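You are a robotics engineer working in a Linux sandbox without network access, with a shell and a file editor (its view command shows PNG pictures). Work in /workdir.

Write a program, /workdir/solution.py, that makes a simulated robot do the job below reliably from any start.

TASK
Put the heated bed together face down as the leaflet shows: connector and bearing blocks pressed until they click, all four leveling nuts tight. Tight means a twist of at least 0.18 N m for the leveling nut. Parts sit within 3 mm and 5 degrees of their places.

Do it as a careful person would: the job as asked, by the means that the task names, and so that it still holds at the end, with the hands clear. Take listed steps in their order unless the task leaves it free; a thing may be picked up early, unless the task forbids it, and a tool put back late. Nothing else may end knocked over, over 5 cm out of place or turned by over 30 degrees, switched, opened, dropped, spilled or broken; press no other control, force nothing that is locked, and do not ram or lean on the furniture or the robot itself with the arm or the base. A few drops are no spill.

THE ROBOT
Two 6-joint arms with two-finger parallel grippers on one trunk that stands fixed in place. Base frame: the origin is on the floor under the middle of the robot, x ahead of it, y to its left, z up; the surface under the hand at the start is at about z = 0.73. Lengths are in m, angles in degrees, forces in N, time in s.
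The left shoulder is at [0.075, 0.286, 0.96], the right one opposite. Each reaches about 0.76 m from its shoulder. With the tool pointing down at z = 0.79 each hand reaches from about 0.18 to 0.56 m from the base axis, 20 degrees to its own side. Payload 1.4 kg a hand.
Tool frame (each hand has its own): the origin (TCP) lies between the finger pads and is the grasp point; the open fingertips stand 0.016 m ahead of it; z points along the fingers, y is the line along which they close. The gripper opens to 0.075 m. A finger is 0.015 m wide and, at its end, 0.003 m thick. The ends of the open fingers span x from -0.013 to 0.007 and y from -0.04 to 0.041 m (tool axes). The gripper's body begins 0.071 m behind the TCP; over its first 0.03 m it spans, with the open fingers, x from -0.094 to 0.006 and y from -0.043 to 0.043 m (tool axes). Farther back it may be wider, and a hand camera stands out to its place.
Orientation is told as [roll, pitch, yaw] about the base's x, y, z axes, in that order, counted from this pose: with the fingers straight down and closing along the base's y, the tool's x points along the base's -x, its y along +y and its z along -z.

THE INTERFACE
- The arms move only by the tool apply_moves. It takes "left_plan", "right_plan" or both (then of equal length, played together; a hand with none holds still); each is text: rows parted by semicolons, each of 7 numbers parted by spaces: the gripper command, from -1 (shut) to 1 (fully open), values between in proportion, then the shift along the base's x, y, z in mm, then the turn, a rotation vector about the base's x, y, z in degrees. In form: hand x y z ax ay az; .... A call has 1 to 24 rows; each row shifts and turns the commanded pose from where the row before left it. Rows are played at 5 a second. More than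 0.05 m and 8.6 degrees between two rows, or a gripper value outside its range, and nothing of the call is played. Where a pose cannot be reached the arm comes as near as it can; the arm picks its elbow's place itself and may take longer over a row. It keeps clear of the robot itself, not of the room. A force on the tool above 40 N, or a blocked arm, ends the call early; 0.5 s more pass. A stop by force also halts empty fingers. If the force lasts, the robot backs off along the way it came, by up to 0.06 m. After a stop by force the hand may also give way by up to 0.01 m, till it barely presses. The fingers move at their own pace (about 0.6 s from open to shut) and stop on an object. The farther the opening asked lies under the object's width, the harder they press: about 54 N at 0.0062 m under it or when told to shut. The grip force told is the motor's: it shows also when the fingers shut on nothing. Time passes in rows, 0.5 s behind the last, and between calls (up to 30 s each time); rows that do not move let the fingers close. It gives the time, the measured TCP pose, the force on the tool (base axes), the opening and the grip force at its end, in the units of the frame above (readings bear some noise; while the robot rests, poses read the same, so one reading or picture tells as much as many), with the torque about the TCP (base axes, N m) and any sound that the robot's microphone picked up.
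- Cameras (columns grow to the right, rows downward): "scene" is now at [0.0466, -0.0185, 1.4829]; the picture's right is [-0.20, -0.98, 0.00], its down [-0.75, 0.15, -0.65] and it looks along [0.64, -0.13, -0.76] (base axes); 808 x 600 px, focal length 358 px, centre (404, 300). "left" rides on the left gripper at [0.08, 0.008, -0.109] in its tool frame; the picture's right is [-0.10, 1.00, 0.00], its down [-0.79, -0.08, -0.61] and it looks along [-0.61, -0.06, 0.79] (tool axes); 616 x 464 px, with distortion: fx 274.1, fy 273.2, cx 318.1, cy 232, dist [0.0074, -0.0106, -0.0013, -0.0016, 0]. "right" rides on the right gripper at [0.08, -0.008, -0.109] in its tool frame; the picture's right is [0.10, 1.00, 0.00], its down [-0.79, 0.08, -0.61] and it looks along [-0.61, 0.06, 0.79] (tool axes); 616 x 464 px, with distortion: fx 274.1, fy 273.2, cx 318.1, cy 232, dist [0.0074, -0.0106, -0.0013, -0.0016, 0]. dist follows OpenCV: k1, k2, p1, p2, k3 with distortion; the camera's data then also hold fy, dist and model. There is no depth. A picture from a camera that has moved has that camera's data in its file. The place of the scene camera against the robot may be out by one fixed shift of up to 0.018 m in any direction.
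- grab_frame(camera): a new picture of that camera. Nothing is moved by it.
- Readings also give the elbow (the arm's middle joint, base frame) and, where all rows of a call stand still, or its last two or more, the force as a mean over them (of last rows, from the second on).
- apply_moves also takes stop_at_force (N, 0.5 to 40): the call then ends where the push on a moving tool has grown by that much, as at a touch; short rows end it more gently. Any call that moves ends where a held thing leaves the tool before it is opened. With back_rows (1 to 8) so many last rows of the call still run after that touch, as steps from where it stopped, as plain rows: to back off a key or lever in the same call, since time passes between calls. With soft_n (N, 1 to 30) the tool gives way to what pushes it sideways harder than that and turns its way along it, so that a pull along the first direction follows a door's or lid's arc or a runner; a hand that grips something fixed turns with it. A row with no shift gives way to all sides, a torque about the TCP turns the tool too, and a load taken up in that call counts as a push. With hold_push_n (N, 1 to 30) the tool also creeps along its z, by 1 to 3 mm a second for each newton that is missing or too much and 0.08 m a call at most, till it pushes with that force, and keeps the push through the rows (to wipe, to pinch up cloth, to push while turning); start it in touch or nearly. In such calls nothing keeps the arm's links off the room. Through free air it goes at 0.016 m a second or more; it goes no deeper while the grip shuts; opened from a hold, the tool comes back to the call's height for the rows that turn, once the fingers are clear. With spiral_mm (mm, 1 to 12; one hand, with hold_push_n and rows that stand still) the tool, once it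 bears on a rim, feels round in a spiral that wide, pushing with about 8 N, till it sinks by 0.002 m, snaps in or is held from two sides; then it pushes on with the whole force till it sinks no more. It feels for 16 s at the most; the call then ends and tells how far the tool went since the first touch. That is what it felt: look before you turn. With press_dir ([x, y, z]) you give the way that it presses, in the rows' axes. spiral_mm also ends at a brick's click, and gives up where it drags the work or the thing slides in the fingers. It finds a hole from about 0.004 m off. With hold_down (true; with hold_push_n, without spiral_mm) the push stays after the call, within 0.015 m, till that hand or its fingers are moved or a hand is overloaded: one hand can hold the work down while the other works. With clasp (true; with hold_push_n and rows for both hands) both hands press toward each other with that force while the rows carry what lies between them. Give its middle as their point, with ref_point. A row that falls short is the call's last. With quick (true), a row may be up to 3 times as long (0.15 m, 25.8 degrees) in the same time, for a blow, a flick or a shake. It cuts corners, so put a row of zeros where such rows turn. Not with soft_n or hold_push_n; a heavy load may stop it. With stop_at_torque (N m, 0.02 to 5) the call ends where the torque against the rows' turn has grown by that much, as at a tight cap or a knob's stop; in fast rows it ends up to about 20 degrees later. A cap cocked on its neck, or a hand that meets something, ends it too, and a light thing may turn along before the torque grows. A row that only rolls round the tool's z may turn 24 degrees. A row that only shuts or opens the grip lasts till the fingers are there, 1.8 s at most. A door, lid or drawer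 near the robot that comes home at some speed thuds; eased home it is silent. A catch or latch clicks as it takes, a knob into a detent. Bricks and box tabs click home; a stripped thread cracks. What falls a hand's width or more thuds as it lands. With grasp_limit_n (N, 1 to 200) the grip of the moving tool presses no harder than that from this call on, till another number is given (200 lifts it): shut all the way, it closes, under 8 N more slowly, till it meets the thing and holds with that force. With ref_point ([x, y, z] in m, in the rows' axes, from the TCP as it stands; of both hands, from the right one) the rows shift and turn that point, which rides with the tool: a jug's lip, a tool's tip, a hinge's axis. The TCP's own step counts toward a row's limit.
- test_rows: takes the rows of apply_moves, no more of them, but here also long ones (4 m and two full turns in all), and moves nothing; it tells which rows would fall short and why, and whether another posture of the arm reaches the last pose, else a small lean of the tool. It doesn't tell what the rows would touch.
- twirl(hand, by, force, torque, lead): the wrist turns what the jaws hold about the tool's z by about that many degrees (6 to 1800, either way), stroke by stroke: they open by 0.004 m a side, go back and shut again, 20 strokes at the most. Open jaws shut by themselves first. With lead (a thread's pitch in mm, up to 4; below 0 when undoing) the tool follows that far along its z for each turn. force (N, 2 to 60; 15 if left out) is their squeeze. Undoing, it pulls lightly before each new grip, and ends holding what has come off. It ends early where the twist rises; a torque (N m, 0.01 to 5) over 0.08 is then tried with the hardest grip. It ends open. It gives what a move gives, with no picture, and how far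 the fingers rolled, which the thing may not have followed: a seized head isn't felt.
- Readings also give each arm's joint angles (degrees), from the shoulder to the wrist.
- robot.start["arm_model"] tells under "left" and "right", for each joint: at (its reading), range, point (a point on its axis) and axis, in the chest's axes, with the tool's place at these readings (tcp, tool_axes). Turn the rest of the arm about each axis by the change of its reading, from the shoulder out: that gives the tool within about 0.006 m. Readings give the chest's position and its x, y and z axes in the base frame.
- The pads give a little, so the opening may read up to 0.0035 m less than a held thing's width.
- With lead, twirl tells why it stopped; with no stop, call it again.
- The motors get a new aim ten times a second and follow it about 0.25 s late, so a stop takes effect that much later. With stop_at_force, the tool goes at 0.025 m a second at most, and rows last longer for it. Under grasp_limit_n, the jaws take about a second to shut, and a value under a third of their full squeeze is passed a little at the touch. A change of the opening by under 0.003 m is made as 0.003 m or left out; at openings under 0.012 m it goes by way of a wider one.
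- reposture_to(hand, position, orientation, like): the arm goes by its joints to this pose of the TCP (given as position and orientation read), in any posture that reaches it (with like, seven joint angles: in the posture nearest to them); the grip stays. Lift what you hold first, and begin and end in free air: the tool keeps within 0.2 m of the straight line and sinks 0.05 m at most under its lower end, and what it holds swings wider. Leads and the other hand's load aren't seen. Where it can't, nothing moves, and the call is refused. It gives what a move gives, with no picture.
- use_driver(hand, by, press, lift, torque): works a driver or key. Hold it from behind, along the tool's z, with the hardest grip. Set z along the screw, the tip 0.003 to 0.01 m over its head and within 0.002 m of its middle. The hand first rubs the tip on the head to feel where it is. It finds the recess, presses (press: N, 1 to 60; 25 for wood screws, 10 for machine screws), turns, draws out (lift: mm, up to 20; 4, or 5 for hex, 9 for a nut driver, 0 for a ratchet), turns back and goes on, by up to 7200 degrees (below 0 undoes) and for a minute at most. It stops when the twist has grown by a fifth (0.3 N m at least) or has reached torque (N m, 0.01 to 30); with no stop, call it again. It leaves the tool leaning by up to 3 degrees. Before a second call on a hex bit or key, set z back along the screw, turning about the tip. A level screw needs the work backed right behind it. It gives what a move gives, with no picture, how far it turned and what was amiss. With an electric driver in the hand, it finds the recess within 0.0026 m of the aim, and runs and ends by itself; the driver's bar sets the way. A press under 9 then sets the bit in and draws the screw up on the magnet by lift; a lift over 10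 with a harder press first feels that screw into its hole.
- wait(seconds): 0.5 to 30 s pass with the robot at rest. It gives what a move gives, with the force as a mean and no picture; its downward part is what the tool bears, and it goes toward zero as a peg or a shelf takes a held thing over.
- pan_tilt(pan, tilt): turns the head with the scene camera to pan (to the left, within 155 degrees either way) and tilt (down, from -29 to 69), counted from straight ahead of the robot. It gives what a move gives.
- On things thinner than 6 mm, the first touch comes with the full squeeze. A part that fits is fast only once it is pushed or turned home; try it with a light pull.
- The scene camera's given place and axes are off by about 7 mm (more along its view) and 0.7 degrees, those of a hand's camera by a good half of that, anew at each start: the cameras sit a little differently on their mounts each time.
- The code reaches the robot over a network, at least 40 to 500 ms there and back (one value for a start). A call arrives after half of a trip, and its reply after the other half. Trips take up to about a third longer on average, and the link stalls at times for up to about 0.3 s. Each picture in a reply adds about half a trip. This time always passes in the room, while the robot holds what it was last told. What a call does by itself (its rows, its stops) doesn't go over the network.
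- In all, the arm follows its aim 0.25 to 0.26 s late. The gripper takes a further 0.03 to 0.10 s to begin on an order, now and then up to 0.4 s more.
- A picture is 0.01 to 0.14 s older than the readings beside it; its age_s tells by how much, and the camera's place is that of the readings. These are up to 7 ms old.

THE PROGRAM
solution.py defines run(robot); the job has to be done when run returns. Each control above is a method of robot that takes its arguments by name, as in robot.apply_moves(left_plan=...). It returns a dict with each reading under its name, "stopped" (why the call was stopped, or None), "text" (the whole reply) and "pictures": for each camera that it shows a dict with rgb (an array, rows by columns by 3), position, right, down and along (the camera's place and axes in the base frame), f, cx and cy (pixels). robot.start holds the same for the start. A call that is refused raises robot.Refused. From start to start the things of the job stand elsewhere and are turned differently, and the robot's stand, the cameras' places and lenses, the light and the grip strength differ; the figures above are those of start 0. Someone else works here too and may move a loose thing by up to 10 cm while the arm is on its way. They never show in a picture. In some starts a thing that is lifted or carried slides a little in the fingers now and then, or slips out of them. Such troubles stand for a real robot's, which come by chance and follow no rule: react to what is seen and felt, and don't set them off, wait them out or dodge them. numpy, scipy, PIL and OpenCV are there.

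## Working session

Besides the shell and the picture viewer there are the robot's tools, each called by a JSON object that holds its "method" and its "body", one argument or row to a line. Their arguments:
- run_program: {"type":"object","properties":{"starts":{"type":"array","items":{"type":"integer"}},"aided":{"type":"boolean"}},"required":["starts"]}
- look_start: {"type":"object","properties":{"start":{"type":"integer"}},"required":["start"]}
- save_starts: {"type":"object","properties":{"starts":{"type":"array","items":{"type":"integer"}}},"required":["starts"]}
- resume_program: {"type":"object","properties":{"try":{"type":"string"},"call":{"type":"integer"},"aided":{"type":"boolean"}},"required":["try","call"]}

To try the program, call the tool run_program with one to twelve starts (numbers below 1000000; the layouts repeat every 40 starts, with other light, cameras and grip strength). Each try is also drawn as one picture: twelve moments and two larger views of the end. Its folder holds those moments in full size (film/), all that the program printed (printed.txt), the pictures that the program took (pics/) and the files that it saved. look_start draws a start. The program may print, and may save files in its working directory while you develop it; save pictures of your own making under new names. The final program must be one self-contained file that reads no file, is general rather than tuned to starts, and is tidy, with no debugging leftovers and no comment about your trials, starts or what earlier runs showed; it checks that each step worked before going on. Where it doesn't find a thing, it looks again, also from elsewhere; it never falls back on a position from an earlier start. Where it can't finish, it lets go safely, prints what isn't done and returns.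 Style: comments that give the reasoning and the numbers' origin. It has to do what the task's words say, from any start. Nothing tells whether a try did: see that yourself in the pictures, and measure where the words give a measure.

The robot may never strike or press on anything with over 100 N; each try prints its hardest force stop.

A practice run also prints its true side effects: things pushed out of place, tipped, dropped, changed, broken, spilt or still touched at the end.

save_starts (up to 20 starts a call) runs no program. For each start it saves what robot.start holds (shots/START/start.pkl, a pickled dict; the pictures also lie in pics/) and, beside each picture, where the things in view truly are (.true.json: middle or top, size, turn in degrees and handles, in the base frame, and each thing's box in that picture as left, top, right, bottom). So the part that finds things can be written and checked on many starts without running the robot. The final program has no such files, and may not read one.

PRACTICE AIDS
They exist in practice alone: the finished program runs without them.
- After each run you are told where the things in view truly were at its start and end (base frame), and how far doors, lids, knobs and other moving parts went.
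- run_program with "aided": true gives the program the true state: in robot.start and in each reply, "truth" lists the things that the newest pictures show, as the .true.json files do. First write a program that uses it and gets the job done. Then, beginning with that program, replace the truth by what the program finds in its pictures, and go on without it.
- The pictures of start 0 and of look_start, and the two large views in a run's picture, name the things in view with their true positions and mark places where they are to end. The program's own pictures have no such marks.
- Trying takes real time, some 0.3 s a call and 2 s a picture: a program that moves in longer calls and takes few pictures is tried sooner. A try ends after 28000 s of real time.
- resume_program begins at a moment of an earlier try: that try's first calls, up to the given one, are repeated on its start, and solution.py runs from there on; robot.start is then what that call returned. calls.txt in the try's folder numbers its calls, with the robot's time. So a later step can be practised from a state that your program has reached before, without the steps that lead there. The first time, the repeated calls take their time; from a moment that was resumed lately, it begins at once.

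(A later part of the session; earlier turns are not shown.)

View /workdir/tmp/m.jpg

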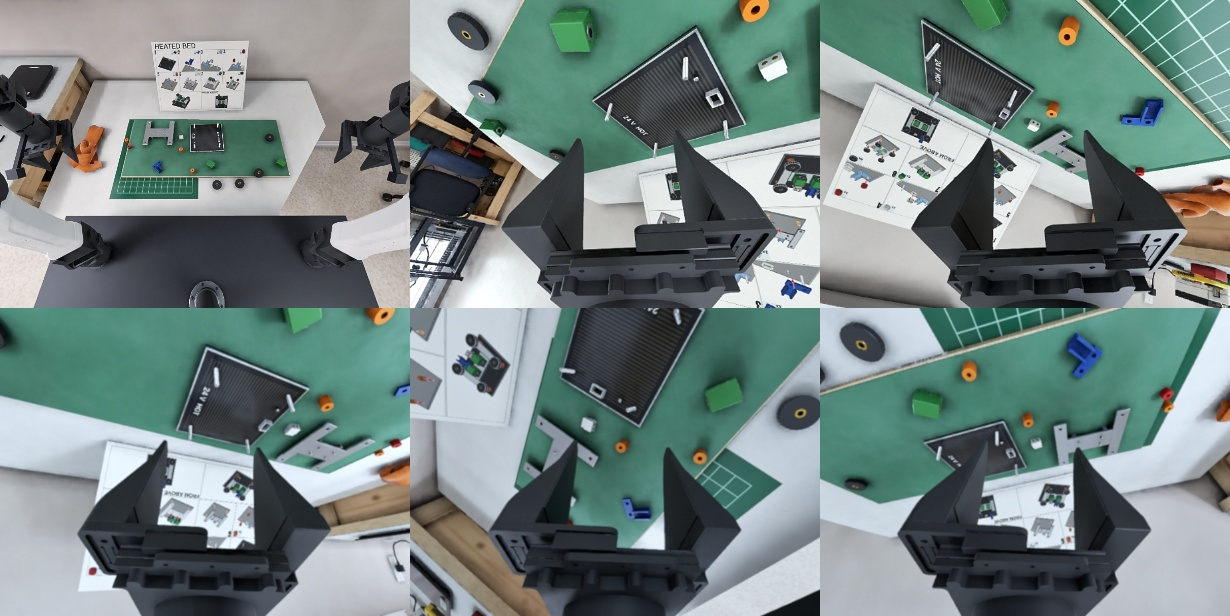

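```bash
cd /workdir; ls; ls src; wc -l src/*
```

```text
build.py
dev
lg.sh
pics
res.sh
runs
shots
solution.py
src
src_v1
src_v2
src_v3
src_v4
src_v5
src_v6
start0
tmp
10_geometry.py
15_parts.py
17_camera.py
20_arm.py
30_plate.py
40_finding.py
50_moves.py
60_cell.py
65_survey.py
70_grasps.py
75_handling.py
80_fitting.py
85_nuts.py
88_near.py
90_job.py
   190 src/10_geometry.py
   119 src/15_parts.py
   110 src/17_camera.py
   312 src/20_arm.py
   250 src/30_plate.py
   271 src/40_finding.py
   115 src/50_moves.py
   180 src/60_cell.py
    74 src/65_survey.py
   202 src/70_grasps.py
   216 src/75_handling.py
   231 src/80_fitting.py
   161 src/85_nuts.py
    92 src/88_near.py
   195 src/90_job.py
  2718 total
```

```bash
cd /workdir; cat src/40_finding.py src/65_survey.py
```

```text
# ---------------------------------------------------------------------------
# Finding the parts: first as spots in a view from above that is put together
# from several pictures, then exactly, by fitting their edges.
# ---------------------------------------------------------------------------

CELL = 2.5 * MM
MAP_X, MAP_Y = np.meshgrid(np.arange(0.17, 0.84, CELL), np.arange(-0.6, 0.6, CELL), indexing="ij")


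def from_above(views, heights, images):
    """Lays images(view), a list of them, onto the table's map and averages over the views, the sharper ones
    counting more. Gives the maps, and where any view saw the table."""
    points = np.stack([MAP_X, MAP_Y, heights + 0 * MAP_X], -1).astype(np.float32)
    total, weights = 0, 0
    for view in views:
        pixels, ray = view.project(points).astype(np.float32), view.eye - points
        distance = np.linalg.norm(ray, axis=-1)
        weight = view.shows(pixels) * (ray[..., 2] / distance) ** 3 / distance
        total = total + np.array([sample(image.astype(np.float32), pixels) for image in images(view)]) * weight
        weights = weights + weight
    return (total / np.maximum(weights, 1e-9)).astype(np.float32), weights > 0.2


def outline_match(image, shape, turns, band):
    """The pose on the map where the image is highest in a band within the shape's outline and lowest in one
    around it, and that contrast."""
    n = int((shape.radius + band) / CELL) + 2
    best, cells = (-np.inf, None), np.stack(np.mgrid[-n:n + 1, -n:n + 1], -1).reshape(-1, 2) * CELL
    for turn in turns:
        points = np.c_[cells, np.full(len(cells), shape.corners[:, 2].min() + 2 * MM)] @ rot_z(turn)
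        inside = (shape.distance(points) < 0).reshape(2 * n + 1, -1).astype(np.uint8)
        square = np.ones((2 * round(band / CELL) + 1,) * 2, np.uint8)
        inner, outer = inside - cv2.erode(inside, square), cv2.dilate(inside, square) - inside
        scores = cv2.filter2D(image, -1, (inner / inner.sum() - outer / outer.sum()).astype(np.float32))
        i = np.unravel_index(scores.argmax(), scores.shape)
        best = max(best, (scores[i], pose(rot_z(turn), (MAP_X[i], MAP_Y[i], BOARD_Z))), key=lambda b: b[0])
    return best[::-1]


def find_board(views):
    (green,), _ = from_above(views, BOARD_Z, lambda view: [ramp(view.greenness(), 0.05, 0.15)])
    T, _ = outline_match(green, BOARD, rad(np.arange(0, 180, 4)), 25 * MM)
    T, contrast = outline_match(green, BOARD, heading(T) + rad(np.arange(-4, 4.1, 0.4)), 8 * MM)
    if contrast < 0.3:
        raise Trouble("the work board is not to be seen")
    return T if T[0, 1] > 0 else T @ pose(rot_z(np.pi))


def ground(board, points):
    """The height of the board or the table under these points."""
    local = apply(inverse(board), points)
    return np.where((np.abs(local[..., :2]) < BOARD_HALF).all(-1), BOARD_Z, TABLE_Z)


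def spots(views, board, kinds):
    """For each kind, the places that have its colour and size, as (strength, point), the clearest first."""
    def images(view):
        red, blue, light = view.colours
        return [view.tint(kind) for kind in kinds] + [ramp(blue + 0.15 * red, 0.1, -0.2) * ramp(red, 0.3, 0.5), light]

    def disc(image, inner, outer):
        distance = np.hypot(*np.mgrid[-16:17, -16:17]) * CELL
        kernel = ((distance >= inner) & (distance < outer)).astype(np.float32)
        return cv2.filter2D(image, -1, kernel / kernel.sum())

    heights = ground(board, np.stack([MAP_X, MAP_Y, 0 * MAP_X], -1)) + 10 * MM
    (*maps, brass, light), seen = from_above(views, heights, images)
    # Just behind the board stands the leaflet, with pictures of all the parts.
    local = apply(inverse(board), np.stack([MAP_X, MAP_Y, 0 * MAP_X], -1))
    seen &= local[..., 1] < 0.185
    found = {}
    for kind, image in zip(kinds, maps):
        if kind is CARRIAGE:
            T, contrast = outline_match(image * seen, kind.shape, rad(np.arange(0, 180, 5)), 10 * MM)
            found[kind] = [(contrast, T[:3, 3] + 12 * MM * UP)]
            continue
        around = disc(image, 1.3 * kind.spot, 2 * kind.spot)
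        strength = disc(image, 0, kind.spot) - 1.5 * around
        if kind is NUT:  # shadows are dark, too, but have no brass in the middle
            strength = (strength + around) * ramp(disc(brass, 0, 7 * MM) - disc(brass, 9 * MM, 16 * MM), -0.03, 0.1)
        if kind is CONNECTOR:  # on the white table only its shading gives it away
            even = cv2.medianBlur(np.clip(light * 100 + 128, 0, 255).astype(np.uint8), 21) / 100 - 1.28
            uneven = np.minimum(np.abs(light - even), 0.3).astype(np.float32)
            shading = disc(uneven, 0, 1.3 * kind.spot) - disc(uneven, 2 * kind.spot, 3 * kind.spot)
            strength = np.maximum(strength, 4 * shading * ramp(disc(image, 0, 1.5 * kind.spot), 0.5, 0.8))
        strength = strength * seen
        peaks = np.argwhere((strength >= cv2.dilate(strength, np.ones((11, 11)))) & (strength > 0.08))
        found[kind] = sorted(((strength[i, j], np.array([MAP_X[i, j], MAP_Y[i, j], heights[i, j]])) for i, j in peaks),
                             key=lambda spot: -spot[0])
    return found


class Sight:
    """One picture, prepared for fitting one kind of part. blockers: (shape, pose) of what may hide it."""

    def __init__(self, view, kind, blockers=()):
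        self.view, self.shape, self.blockers = view, kind.shape, blockers
        self.tint = view.tint(kind, 0.8).astype(np.float32)
        self.near_tint = 0.3 + 0.7 * cv2.dilate(self.tint, np.ones((5, 5)))
        smooth = blurred(view.rgb, 0.6)
        self.slopes = [cv2.Sobel(smooth, -1, dx, 1 - dx, scale=1 / 8) for dx in (1, 0)]

    def edges(self, T):
        """The edge points in sight, with their pixels and normals; and which lie on the outline, where the
        normal points outwards."""
        view, eye = self.view, apply(inverse(T), self.view.eye)
        points, tangents = self.shape.edges(eye)
        world = apply(T, points)
        pixels = view.project(world)
        keep = view.shows(pixels)
        if view.hand is not None:  # what stands out before the fingers is not hidden by them
            on_tool = apply(inverse(view.tool), world)
            keep |= (on_tool[:, 0] > 8 * MM) & (np.linalg.norm(on_tool, axis=1) < 50 * MM)
        keep &= ~self.shape.hides(points, eye, -0.15 * MM)
        for shape, place in self.blockers:
            keep &= ~shape.hides(apply(inverse(place), world), apply(inverse(place), view.eye), -0.3 * MM)
        # Points that crowd together in the picture would count the same evidence many times.
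        keep = np.flatnonzero(keep)
        keep = keep[np.unique(np.floor(pixels[keep] / 2) @ (1, 1024), return_index=True)[1]]
        keep.sort()
        points, tangents, pixels = points[keep], tangents[keep], pixels[keep]
        rays = unit(points - eye)
        sideways = unit(np.cross(rays, tangents))
        normals = unit(view.project(apply(T, points + 0.1 * MM * tangents)) - pixels) @ [[0, -1], [1, 0]]
        normals *= np.sign(((view.project(apply(T, points + 0.1 * MM * sideways)) - pixels) * normals).sum(1))[:, None]
        left, right = (self.shape.hides(points + s * MM * sideways + 0.2 * rays, eye, 0) for s in (1, -1))
        normals[left & ~right] *= -1
        return points, pixels, normals, left != right

    def crossing(self, pixels, normals):
        """How strongly the colour changes across these edges and not along them, 0 to 1."""
        gx, gy = (sample(slope, pixels) for slope in self.slopes)
        nx, ny = normals[..., :1], normals[..., 1:]
        across, along = np.linalg.norm(gx * nx + gy * ny, axis=-1), np.linalg.norm(gx * ny - gy * nx, axis=-1)
        return np.maximum(across - along, 0) / (across + 12) * sample(self.near_tint, pixels)

    def match(self, T, shifts):
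        """How well the part at T fits the picture for each of these shifts in pixels, about 0 to 1."""
        _, pixels, normals, outline = self.edges(T)
        if outline.sum() < 8:
            return np.zeros(len(shifts))
        if len(shifts) > 1:
            pixels, normals, outline = (a[::len(a) // 70 + 1] for a in (pixels, normals, outline))
        at = pixels + shifts[:, None]
        inside, outside = (sample(self.tint, (at + s * normals)[:, outline]) for s in (-2.5, 2.5))
        return self.crossing(at, normals).mean(1) + 0.3 * (inside - 0.7 * outside).mean(1)

    def score(self, T):
        return self.match(T, np.zeros((1, 2)))[0]

    def edge_points(self, T, reach):
        """For each edge point, the clearest change of colour within reach pixels; as a group for fit_pose."""
        points, pixels, normals, _ = self.edges(T)
        s = np.arange(-reach - 0.75, reach + 0.76, 0.25)
        at = pixels[:, None] + normals[:, None] * s[:, None]
        profiles = sample(self.view.rgb, at, cv2.INTER_CUBIC)
        slope = np.linalg.norm(profiles[:, 4:] - profiles[:, :-4], axis=2)
        a, b, c = slope[:, :-2], slope[:, 1:-1], slope[:, 2:]
        worth = ((b >= a) & (b > c) & (b > 7)) * np.sqrt(b) * np.exp(-(s[3:-3] / reach) ** 2)
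        worth = worth * sample(self.near_tint, at[:, 3:-3])
        pick = np.arange(len(points)), worth.argmax(1)
        offset = s[3:-3][pick[1]] + 0.125 * (a - c)[pick] / np.minimum((a - 2 * b + c)[pick], -1e-6)
        found = worth[pick] > 0
        targets = pixels + normals * offset[:, None]
        return self.view, inverse(self.view.pose), points[found], targets[found], normals[found]


def refine(sights, expected, doubt, start=None, reaches=(4, 3, 2, 1.5, 1.5)):
    """The pose that fits the edges best, given its expected value and covariance (about the part's middle);
    and how well it fits."""
    middle = pose(p=sights[0].shape.centre)
    step = np.zeros(6) if start is None else difference(start @ middle, expected @ middle)
    for reach in reaches:
        T = moved(expected @ middle, step) @ inverse(middle)
        groups = [sight.edge_points(T, reach) for sight in sights]
        groups = [(view, into, points - middle[:3, 3], *rest) for view, into, points, *rest in groups]
        step, _, _ = fit_pose(expected @ middle, doubt, step, groups, reach / 3, rounds=2)
    T = moved(expected @ middle, step) @ inverse(middle)
    return T, np.mean([sight.score(T) for sight in sights])


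def spread(shift, turn, axes=np.eye(3), lever=np.zeros(3)):
    """A pose's covariance from its doubts along and about these axes, in mm and degrees.
    lever: from the point about which the thing turns to its middle."""
    A = np.kron(np.eye(2), axes)
    A[:3, 3:] = np.cross(axes.T, lever).T
    return A @ np.diag(np.r_[np.multiply(shift, (MM,) * 3), rad(np.multiply(turn, (1,) * 3))] ** 2) @ A.T


def likely_poses(sights, turns, point, reach, count):
    """Tries the part in each of these turns within reach of the point. Gives the best few poses."""
    centre, tried = sights[0].shape.centre, []
    for R in turns:
        T, score = pose(R, point - R @ centre), 0
        normal, wanted = np.diag([1e-3, 1e-3, 0.02]), np.zeros(3)  # with one picture, the height stays
        for sight in sights:
            size = sight.view.pixel_size(point)
            steps = np.arange(-reach / size, reach / size + 1, 2)
            shifts = np.stack(np.meshgrid(steps, steps), -1).reshape(-1, 2)
            scores = sight.match(T, shifts)
            score += scores.max()
            J = (sight.view.project(point + MM * np.eye(3)) - sight.view.project(point)).T / MM * size
            normal, wanted = normal + J.T @ J, wanted + J.T @ shifts[scores.argmax()] * size
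        tried.append((score, shifted(T, np.linalg.solve(normal, wanted))))
    best = []
    for _, T in sorted(tried, key=lambda t: -t[0]):
        if len(best) < count and all(norm(difference(T, other)[3:]) > rad(16) for other in best):
            best.append(T)
    return best


def board_edge(board, point):
    """How far the point lies outside the board's nearest edge, and that edge's outward direction."""
    local = apply(inverse(board), point)[:2]
    beyond = np.abs(local) - BOARD_HALF
    axis = beyond.argmax()
    return beyond[axis], board[:3, axis] * np.sign(local[axis])


def laid_flat(kind, T):
    """T turned about the part's middle into the rest that it is within 7 degrees of; None if there is none."""
    for rest in kind.rests:
        up = T[:3, :3] @ rest[2]
        if not kind.period and abs(rest[2, 2]) < 0.5:  # a round part may lie on any line of its side
            up = unit(UP - T[:3, 2] * T[2, 2])
        if angle_between(up, UP) < rad(7):
            return turned(T, turn_onto(up, UP), apply(T, kind.shape.centre))
    return None


def headings(kind, rest, step):
    """The turns about the vertical that make a difference to a part that lies this way."""
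    span = kind.period if abs(rest[2, 2]) > 0.99 else np.pi if kind in (SHORT_SPACER, TALL_SPACER) else 2 * np.pi
    return np.arange(0, max(span - 1e-6, 1e-6), step)


def sunk(kind, T, board):
    """Whether the part would stick in the board or the table, by more than both are known to."""
    points = apply(T, kind.shape.points)
    inside = (np.abs(apply(inverse(board), points)[:, :2]) < BOARD_HALF - 6 * MM).all(1)
    return (points[:, 2] < np.where(inside, BOARD_Z, TABLE_Z) - 4 * MM).any()


def fit_part(kind, views, board, point, blockers, thorough):
    """The pose of a part that lies near the point, and how well that fits the pictures. Parts lie flat or lean
    on the board's edge; thorough also tries further from the point, and leaning any way."""
    sights, leans = [Sight(view, kind, blockers) for view in views], [np.eye(3)]
    beyond, outward = board_edge(board, point)
    if thorough:
        leans += [rot(rot_z(a)[0] * rad(27)) for a in rad(np.arange(0, 360, 72))]
    elif abs(beyond) < kind.shape.radius + 6 * MM and kind is not CARRIAGE:
        leans += [rot(np.cross(UP, outward) * rad(lean)) for lean in (18, 36)]
    step, fits = min(rad(15), 4 * MM / kind.shape.radius) * (1.5 if thorough else 1), []
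    for rests in (kind.rests[:1], kind.rests[1:]):  # the other rests are tried unless upright fits beyond doubt
        turns = [lean @ rot_z(turn) @ rest for rest in rests for turn in headings(kind, rest, step) for lean in leans]
        if turns and not any(score > 0.8 for _, score in fits):
            starts = likely_poses(sights, turns, point, (22 if thorough else 11) * MM, 5)
            for T, score in (refine(sights, start, spread(4, 12)) for start in starts):
                # From most sides a block or nut looks the same upside down, which is by far the rarer way to lie.
                fits.append((T, score * (0.6 if sunk(kind, T, board) else 0.85 if T[2, 2] < -0.7 else 1)))
    T, score = max(fits, key=lambda fit: fit[1])
    flat = laid_flat(kind, T)
    if flat is None:
        return T, score
    # What all but lies flat does lie flat, and then the fit has only three unknowns.
    sink = ground(board, apply(flat, kind.shape.centre)) - lowest(kind, flat)
    flat = shifted(flat, sink * UP * (abs(sink) < 2.5 * MM))
    level = refine(sights, flat, spread((2, 2, 0.7), (0.3, 0.3, 5)), reaches=(2, 1.5, 1.5))
    return level if level[1] > 0.85 * score else (T, score)


# ---------------------------------------------------------------------------
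# Keeping track of the loose parts, which may also be dropped or moved by others.
# ---------------------------------------------------------------------------

FITS = 0.38  # a part's edges match with 0.5 to 1, anything else with under 0.2


def missing(cell, kind):
    return kind.count - sum(part.kind is kind for part in cell.loose + cell.mounted)


def known_parts(cell):
    return cell.loose + [Part(part.kind, cell.plate @ part.pose) for part in cell.mounted]


def examine(cell, kind, point, thorough=False):
    """Looks closely at the point from two sides. If that leaves a doubt, or with thorough shows nothing, also from
    a third. A part of this kind that is there is entered among the loose ones and returned."""
    arm = cell.nearer_arm(point)
    blockers = [(shape, T) for shape, T in cell.assembly() if norm(T[:3, 3] - point) < shape.radius + 0.06]
    views = [cell.look_at(arm, point)]
    for last in (False, True):
        views.append(cell.look_at(arm, point, views))
        T, score = fit_part(kind, views, cell.board, point, blockers, last)
        part = Part(kind, T)
        P('examine', kind.name, last, score, point * 1e3, part.centre * 1e3, 'tilt', deg(angle_between(T[:3, 2], UP)), truth_gap(cell, part)); shot(views[-1], kind, T, f'ex {score:.2f}')  #D
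        if any(p.kind is kind and norm(p.centre - part.centre) < 10 * MM for p in known_parts(cell)):
            return None
        if score > (FITS if last else FITS + 0.1):
            cell.loose.append(part)
            if kind is CARRIAGE and not cell.fixtures:
                cell.fixtures.append((RAILS, T))
            return part
        if score < 0.22 and not thorough:
            break
    return None


def overview(cell, attempt):
    """Three wide pictures of each half of the board and what lies round it; at each attempt from elsewhere."""
    random, views = np.random.default_rng(attempt), []
    for out, arm in zip((-1, 1), cell.arms.values()):
        for x, y in ((0.08, -0.14), (0.31, -0.13), (0.2, 0.08)):
            point = apply(cell.board, np.r_[(out * x, y) + random.uniform(-0.06, 0.06, 2) * (attempt > 0), 0])
            point[0] = max(point[0], 0.28)
            if viewpoints(arm, point, rad(22), 0.3):
                views.append(cell.look_at(arm, point, distance=0.3))
    return views


def survey(cell, attempts=2):
    """Brings the list of loose parts up to date. Parts that still show where they were are taken as unmoved."""
    for attempt in range(len(cell.mishaps), len(cell.mishaps) + attempts):
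        kinds = [kind for kind in KINDS if sum(part.kind is kind for part in cell.mounted) < kind.count]
        found = spots(overview(cell, attempt), cell.board, kinds) if kinds else {}
        for kind, candidates in found.items():
            places = [point for _, point in candidates]
            P('spots', kind.name, [(round(float(s), 2), *(p[:2] * 1e3).round().astype(int).tolist()) for s, p in candidates[:kind.count + 2]])  #D
            for part in [part for part in cell.loose if part.kind is kind]:
                if part in cell.doubtful or all(norm((point - part.centre)[:2]) > 15 * MM for point in places):
                    cell.loose.remove(part)
                    places.insert(0, part.centre)
            misses = []
            for point in places:
                taken = [p for p in known_parts(cell) if norm((p.centre - point)[:2]) < (p.kind.spot or 0.02) + 5 * MM]
                if missing(cell, kind) and len(misses) < 4 and not taken:
                    if all(norm(point - other) > 10 * MM for other in misses):
                        if not examine(cell, kind, point, thorough=attempt > 0):
                            misses.append(point)
        cell.doubtful = []
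        if not any(missing(cell, kind) for kind in KINDS):
            return
```

```bash
cd /workdir; cat src/60_cell.py src/90_job.py; cat tmp/rl.py
```

```text
# ---------------------------------------------------------------------------
# The work place: what is where, and looking.
# ---------------------------------------------------------------------------

class Cell:
    def __init__(self, robot):
        self.robot = robot
        self.sounds = []     # all snaps and pops so far
        self.arms = {side: Arm(robot, side, self.sounds) for side in SIDES}
        self.gauge = self.board = self.working = None
        self.calibrated = False
        self.hold = None     # the part in a hand
        self.loose = []      # the parts that lie about
        self.doubtful = []   # those of them that have to be looked at anew
        self.mounted = []    # the parts that are in place, with their poses on the plate
        self.begun = set()   # the numbers of the steps for which a part has been brought to the plate
        self.fixtures = []   # (shape, pose) of what else is in the way
        self.mishaps = []    # (arm, its tool's pose) at which something has gone wrong

    @property
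    def plate(self):
        return self.gauge.plate

    def assembly(self, but=None):
        return [(PLATE, self.plate)] + [(p.kind.shape, self.plate @ p.pose) for p in self.mounted if p is not but]

    def furniture(self):
        return [(BOARD, self.board), (LEAFLET, self.board)] + self.fixtures

    def things(self, but=None):
        """(shape, pose) of all that is on the table."""
        loose = [(part.kind.shape, part.pose) for part in self.loose if part is not but]
        return self.furniture() + self.assembly() + loose

    def nearer_arm(self, point):
        return self.arms["left" if point[1] > 0 else "right"]

    def use(self, arm):
        park(self.arms[SIDES[1 - SIDES.index(arm.side)]])
        self.working = arm
        return arm

    def grab(self, camera):
        reply = self.robot.grab_frame(camera=camera)
        self.sounds += heard(reply)
        return View(reply["pictures"][camera])

    def scene(self):
        for arm in self.arms.values():
            park(arm)
        return self.grab("scene")

    def snap(self, arm):
        """A hand camera's picture, posed by the arm's model, with the hand's own outline marked."""
        view = self.grab(arm.side)
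        view.arm, view.state, view.opening = arm, arm.state(), arm.opening
        self.mark_hand(view)
        return view

    def mark_hand(self, view):
        view.pose = view.arm.camera(view.state)
        view.hand = inverse(view.pose) @ view.arm.tool(view.state)
        view.free[3:-3, 3:-3] = 1
        for side in (1, -1):
            view.cover(apply(view.tool, finger(view.opening, side) * MM), 3 if view.arm.calibrated else 14)
        view.cover(apply(view.tool, np.array(list(itertools.product((-94, 8), (-45, 45), (-58, -75)))) * MM), 6)

    def spot_plate(self):
        """The plate's rough pose from the scene camera, which looks other ways if the plate does not show."""
        for pan, tilt in ((0, 60), (15, 50), (-15, 68)):
            self.robot.pan_tilt(pan=pan, tilt=tilt)
            view = self.scene()
            T, contrast = search_plate(view)
            if contrast > 0.35:
                if self.board is None:
                    self.note_board([view])
                return T @ pose(rot_z(socket_side(view, T).argmax() * np.pi / 2))
        raise Trouble("the bed plate is not to be seen")

    def note_board(self, views):
        self.board = find_board(views)
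        for arm in self.arms.values():
            arm.obstacles = [(ARM_STAND, np.eye(4)), (LEAFLET, inverse(self.board))]

    def settle_socket(self, views):
        scores = sum(socket_side(view, self.plate) for view in views)
        self.gauge.plate = self.plate @ pose(rot_z(scores.argmax() * np.pi / 2))

    def gauge_poses(self, arm):
        """Joints from which the plate is in view, drawn so that they differ as much as working poses do."""
        random, centre, out = np.random.default_rng(1), self.plate[:3, 3], []
        camera = View(self.robot.start["pictures"][arm.side])
        for _ in range(3000):
            turn, tilt, lean = rad(random.uniform((-80, -25, -25), (80, 35, 25)))
            place = np.r_[centre[:2] + random.uniform((-0.36, -0.33), (0.0, 0.33)), random.uniform(0.85, 0.95)]
            T = pose(tool_axes(bearing(arm, place) + turn, tilt, lean), place)
            camera.pose = T @ arm.mount
            pixel = camera.project(centre)
            if 130 < pixel[0] < 490 and 60 < pixel[1] < 215 and norm(camera.eye - centre) < 0.4:
                q, points = arm.solve(T, rad(3)), hand_points(T)
                if q is not None and points[:, 2].min() > SAFE_Z + 0.02 and not crowded(arm, points, 45 * MM):
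                    out.append(q)
        return out

    def calibrate(self):
        """Shows each camera the plate from nine poses, each as unlike the earlier ones as can be."""
        self.gauge, views = Gauge(self.arms, self.spot_plate()), []
        for arm in self.arms.values():
            poses, visited, good = np.array(self.gauge_poses(self.use(arm))), [], 0
            while good < 9:
                if len(visited) > 16 or not len(poses):
                    raise Trouble(f"the {arm.side} camera does not see the plate well enough")
                weights = (2, 1, 1, 1.5, 1.5, 0.7)  # for how far each joint ranges
                apart = [np.linalg.norm((poses - q) * weights, axis=1) for q in visited]
                worth = np.min(apart, axis=0) if visited else -np.linalg.norm(poses - poses.mean(0), axis=1) * 5
                visited.append(poses[(worth - 0.15 * np.abs(poses - arm.q).max(1)).argmax()])
                travel(arm, visited[-1])
                views.append(self.snap(arm))
                good += bool(self.gauge.update(arm, views[-1]))
            arm.calibrated = True
        # The first pictures were weighed about a poor guess, so all are gone through once more.
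        self.gauge.forget()
        for view in views:
            self.mark_hand(view)
            self.gauge.update(view.arm, view)
        for view in views:
            self.mark_hand(view)
        self.settle_socket(views)
        self.note_board(views)
        self.calibrated = True

    def look(self, arm, held=(), **options):
        """A picture from where the arm is; the plate, if in view, sets it and the arm's model right.
        held: (shape, pose) of what is in the hand."""
        view = self.snap(arm)
        covers = [(PLATE, pose(p=-2 * MM * UP))] + [(part.kind.shape, part.pose) for part in self.mounted]
        covers += [(shape, inverse(self.plate) @ T) for shape, T in held]
        carriage = next((part.pose for part in self.mounted if part.kind is CARRIAGE), None)
        view.on_plate = self.gauge.update(arm, view, covers, carriage, **options)
        return view

    def look_at(self, arm, point, earlier=(), distance=0.0):
        """A picture of the point from a side that the earlier pictures did not take: a close one, or from that
        distance one of all around it."""
        screens = [(shape, inverse(T)) for shape, T in self.assembly()
                   if shape.distance(apply(inverse(T), [point]))[0] > 4 * MM]

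        def cost(option):
            q, eye = option[0], option[1][:3, 3]
            apart = min([angle_between(eye - point, view.eye - point) for view in earlier] + [rad(50)])
            hidden = any(shape.hides(apply(T, [point]), apply(T, eye), 3 * MM)[0] for shape, T in screens)
            slant = abs(angle_between(eye - point, UP) - rad(20 if distance else 35))
            return norm(eye - point) + 0.1 * slant - 0.3 * apart + 0.03 * norm(q - arm.q) + 0.3 * hidden

        for aside in rad([22, 8] if distance else [8, 28]):
            options = viewpoints(arm, point, aside, distance)
            if options:
                travel(self.use(arm), min(options, key=cost)[0])
                return self.look(arm)
        raise Trouble(f"the {arm.side} camera cannot be brought near {point.round(2)}")

    def check_plate(self):
        """Makes sure where the plate lies, even if it has been moved far."""
        for shift, turn in ((3, 3), (12, 8), (12, 3)):
            anew = (shift, turn) == (12, 3)
            if anew:
                T = self.spot_plate()
                quarters = round((heading(self.plate) - heading(T)) / (np.pi / 2))
                self.gauge.plate = T @ pose(rot_z(quarters * np.pi / 2))
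            self.gauge.loosen(shift * MM, rad(turn))
            views, centre = [], self.plate[:3, 3]
            for _ in range(2):
                views.append(self.look_at(self.nearer_arm(centre), centre, views, 0.26))
            if all(view.on_plate for view in views):
                if anew and not self.mounted:
                    self.settle_socket(views)
                return
        raise Trouble("the bed plate is not to be made out")


# ---------------------------------------------------------------------------
# The job, in the leaflet's order.
# ---------------------------------------------------------------------------

class Step:
    """One part and its seat on the plate (mm). lowest: how far below or above that the hand has to have room."""

    def __init__(self, kind, place, fit, lowest=0):
        self.kind, self.seat, self.fit, self.lowest = kind, pose(p=np.array(place) * MM), fit, lowest * MM

    def part(self, cell):
        there = (part for part in cell.mounted if norm((part.pose - self.seat)[:3, 3]) < MM)
        return next((part for part in there if part.kind is self.kind), None)

    def done(self, cell):
        return self.part(cell) is not None and self.part(cell).tight


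STEPS = [Step(RELIEF, (*STUDS[0], 0), fit_relief),
         Step(CONNECTOR, (*SOCKET, 0), fit_connector, -2),
         Step(SHORT_SPACER, (*STUDS[0], 5), fit_spacer),
         *(Step(TALL_SPACER, (*stud, 0), fit_spacer) for stud in STUDS[1:]),
         Step(CARRIAGE, (0, 0, 18), fit_carriage),
         *(Step(BLOCK, (x, 0, 22), fit_block, -2) for x in (-22, 22)),
         *(Step(NUT, (*stud, 22), fit_nut, 3) for stud in STUDS)]
SNAPPING, UNDER_CARRIAGE = (CONNECTOR, BLOCK), (RELIEF, SHORT_SPACER, TALL_SPACER)


def choose_carry(cell, step):
    """Of the loose parts of this kind the nearest that can go straight to the seat, else the cheapest.
    If other parts keep the hands from all of them, one of those is put aside."""
    seat, options = cell.plate @ step.seat, []
    goals = twins(step.kind, shifted(seat, step.lowest * UP))
    parts = sorted((p for p in cell.loose if p.kind is step.kind), key=lambda p: norm(p.centre - seat[:3, 3]))
    for part in parts:
        with contextlib.suppress(Trouble):
            options.append((part, next_carry(cell, part, goals)))
            if options[-1][1].final and not options[-1][1].bold:
                return options[-1]
    if options:
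        return min(options, key=lambda option: option[1].cost)
    for part in parts:
        others = sorted((p for p in cell.loose if p is not part), key=lambda p: norm(p.centre - part.centre))
        things = cell.furniture() + cell.assembly()
        for other in others[::-1] if within_grasp(cell, part, things, True) else ():
            if within_grasp(cell, part, things + [(other.kind.shape, other.pose)], True):
                things.append((other.kind.shape, other.pose))
                continue
            with contextlib.suppress(Trouble):
                return other, next_carry(cell, other, reserved=[(PLATE, pose(p=p.centre)) for p in (part, other)])
    raise Trouble(f"no grip brings the {step.kind.name} to its place" if parts else f"no {step.kind.name} is found")


def hemmed_in(cell, plate):
    """The loose parts that no hand could take any more when their turn comes, with the plate at this pose."""
    def built_before(kind):
        last = max(i for i, step in enumerate(STEPS) if step.kind is kind)
        return [(PLATE, plate)] + [(step.kind.shape, plate @ step.seat) for step in STEPS[:last]]

    return [part for part in cell.loose if not within_grasp(cell, part, cell.furniture() + built_before(part.kind))
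            and within_grasp(cell, part, cell.furniture(), True)]


def make_room(cell):
    """Brings the bare plate near, having put aside the parts that it would run into or shut off."""
    stuck = []
    for _ in range(14):
        goal = better_place(cell, stuck)
        way = [cell.plate] if goal is None else swept(cell, goal)
        parts = ([] if goal is None else in_the_way(cell, goal)) + hemmed_in(cell, way[-1])
        parts = [part for part in dict.fromkeys(parts) if part not in stuck and part.kind is not CARRIAGE]
        reserved = [(PLATE, T) for T in way] + [(step.kind.shape, way[-1] @ step.seat) for step in STEPS]
        if parts:
            try:
                carry = next_carry(cell, parts[0], reserved=reserved)
            except Trouble:
                stuck.append(parts[0])
                continue
            P('===== aside', parts[0].kind.name, carry.cost, carry.arm.side, parts[0].centre * 1e3, carry.goal[:3, 3] * 1e3)  #D
            set_down(take(cell, parts[0], carry), carry.goal)
        elif goal is None:
            return
        else:
            drag_plate(cell, goal)


def mount(cell, step):
    for _ in range(6):
        part, carry = choose_carry(cell, step)
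        P('=====', carry.arm.reply['time'], part.kind.name, 'final' * carry.final, 'cost', carry.cost, carry.arm.side, 'from', part.centre * 1e3, deg(angle_between(part.pose[:3, 2], UP)), 'to', carry.goal[:3, 3] * 1e3, deg(angle_between(carry.goal[:3, 2], UP)), 'tilts', *[deg(angle_between((T @ carry.tool)[:3, 2], -UP)) for T in (carry.start, carry.goal)], carry.tool[:3, 3] * 1e3, carry.width * 1e3, deg(carry.arm.joints(carry.goal @ carry.tool)).round())  #D
        planned_on = cell.plate
        hold = take(cell, part, carry)
        if carry.final:
            cell.begun.add(STEPS.index(step))
            seat = shifted(inverse(planned_on) @ carry.goal, -step.lowest * UP)
            return put_on(hold, seat, step.fit)
        set_down(hold, carry.goal)
    raise Trouble(f"the {step.kind.name} cannot be got into a grip that suits its place")


def do(cell, step):
    part = step.part(cell) or mount(cell, step)
    if part.kind is NUT:
        screw_down(cell, part)
    elif part.kind in SNAPPING:
        if not part.tight:
            press_home(cell, part)
    elif not in_place(cell, part, [cell.look(cell.working, at_plate=True)]):
        raise Trouble(f"the {part.kind.name} did not stay in its place")
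    else:
        part.tight = True


def free_hand(cell):
    """Gets the working hand clear. What it holds goes back to where it was taken from."""
    arm, hold = cell.working, cell.hold
    if arm is None:
        return
    if hold and grips_it(arm, hold.carry.width):
        rise(arm, 40 * MM)
        set_down(hold, hold.carry.start)
    cell.hold = None
    if arm.grip < -0.9:
        arm.set_opening(arm.opening + 12 * MM)
    rise(arm, 40 * MM)


def take_stock(cell):
    """After a mishap nothing is taken for granted: plate, mounted parts and loose parts are all looked at."""
    free_hand(cell)
    cell.check_plate()
    for step in (STEPS[i] for i in sorted(cell.begun)):
        part = step.part(cell)
        if part is None:  # one that is missing may have slipped out of the fingers right into its place
            part = seated(step.kind, step.seat)
            if missing(cell, step.kind) and in_place(cell, part):
                cell.mounted.append(part)
            continue
        fast = part.kind in START_HEIGHTS and part.raised < START_HEIGHTS[part.kind] / 2
        hidden = part.kind in UNDER_CARRIAGE and not any(other.kind is CARRIAGE for other in cell.loose)
        if not fast and not hidden and not in_place(cell, part):
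            cell.mounted.remove(part)
    survey(cell)


def assemble(cell):
    """Does whichever step comes first of those not done. A step may fail eight times before the job is given up."""
    failures, fresh = collections.Counter(), False
    while True:
        if "pop" in cell.sounds and cell.hold is None:  # something has come loose, and the sound does not tell what
            cell.sounds.clear()
            for part in cell.mounted:
                if part.kind in SNAPPING:
                    part.raised, part.tight, fresh = START_HEIGHTS[part.kind], False, False
        step = next((step for step in STEPS if not step.done(cell)), None)
        try:
            if not cell.calibrated:
                cell.calibrate()
                survey(cell)
            elif not fresh:
                take_stock(cell)
            fresh = True
            if not cell.mounted:
                make_room(cell)
            step = next((step for step in STEPS if not step.done(cell)), None)
            if step is None:
                return
            checkpoint(cell, f'{STEPS.index(step):02d}')  #D
            do(cell, step)
        except (Trouble, cell.robot.Refused) as trouble:
            P('TROUBLE', trouble, cell.working and cell.working.reply['time'], where(trouble))  #D
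            failures[step] += 1
            if failures[step] > 8:
                raise Trouble(str(trouble)) from trouble
            if cell.working:
                cell.mishaps.append((cell.working, cell.working.tool()))
            fresh = False


def run(robot):
    cell = Cell(robot)
    try:
        assemble(cell)
    except Trouble as trouble:
        print(f"Stopped, because {trouble}.")
        with contextlib.suppress(Trouble, robot.Refused):
            free_hand(cell)
    for arm in cell.arms.values():
        with contextlib.suppress(Trouble, robot.Refused):
            park(arm)
    left = collections.Counter(step.kind.name for step in STEPS if not step.done(cell))
    undone = ", ".join(f"{n} x {name}" for name, n in left.items())
    print(f"Not done: {undone}." if left else "The heated bed is together.")
"""loading of runs: views with poses"""
import sys,glob,json,pickle,os
sys.path.insert(0,'/workdir/dev')
src=''.join(open(f).read() for f in sorted(glob.glob('/workdir/src/*.py')))
exec(''.join(l for l in src.splitlines(True) if not l.rstrip().endswith('#D'))); exec(open('/workdir/dev/tools.py').read())
def P(*a,file='log'):
    if file=='log': print(*[round(float(x),2) if isinstance(x,(float,np.floating)) else x for x in a])
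def pic_files(run):
    calls=[int(l.split()[0]) for l in open(f'/workdir/runs/{run}/calls.txt') if 'grab_frame' in l]
    fs=sorted(glob.glob(f'/workdir/runs/{run}/pics/*.png'),key=lambda f:int(os.path.basename(f).split('_')[0])); fs=[f for f in fs if not os.path.basename(f).startswith('000')]
    return dict(zip(calls[-len(fs):],fs))
def read_view(f):
    p=json.load(open(f[:-4]+'.json')); p['rgb']=cv2.imread(f)[...,::-1].copy(); return View(p)
def looks(run,lo=0,hi=99999):
    arms=restore(None,sorted(glob.glob(f'/workdir/runs/{run}/c[01]*.pkl'))[-1]).arms
    fs=pic_files(run); f=open(f'/workdir/runs/{run}/looks.pkl','rb')
    while True:
        try: n,name,kind,T,vp,tool,op,side=pickle.load(f)
        except EOFError: return
        if lo<=n<=hi and n in fs:
            v=read_view(fs[n]); v.pose,v.opening,v.call,v.name,v.kind,v.T,v.side=vp,op,n,name,named()[kind],T,side
            v.hand=inverse(arms[side].mount@moved(np.eye(4),arms[side].errors[MOUNT]))
            for s in (1,-1): v.cover(apply(v.tool,finger(op,s)*MM),3)
            yield v
```

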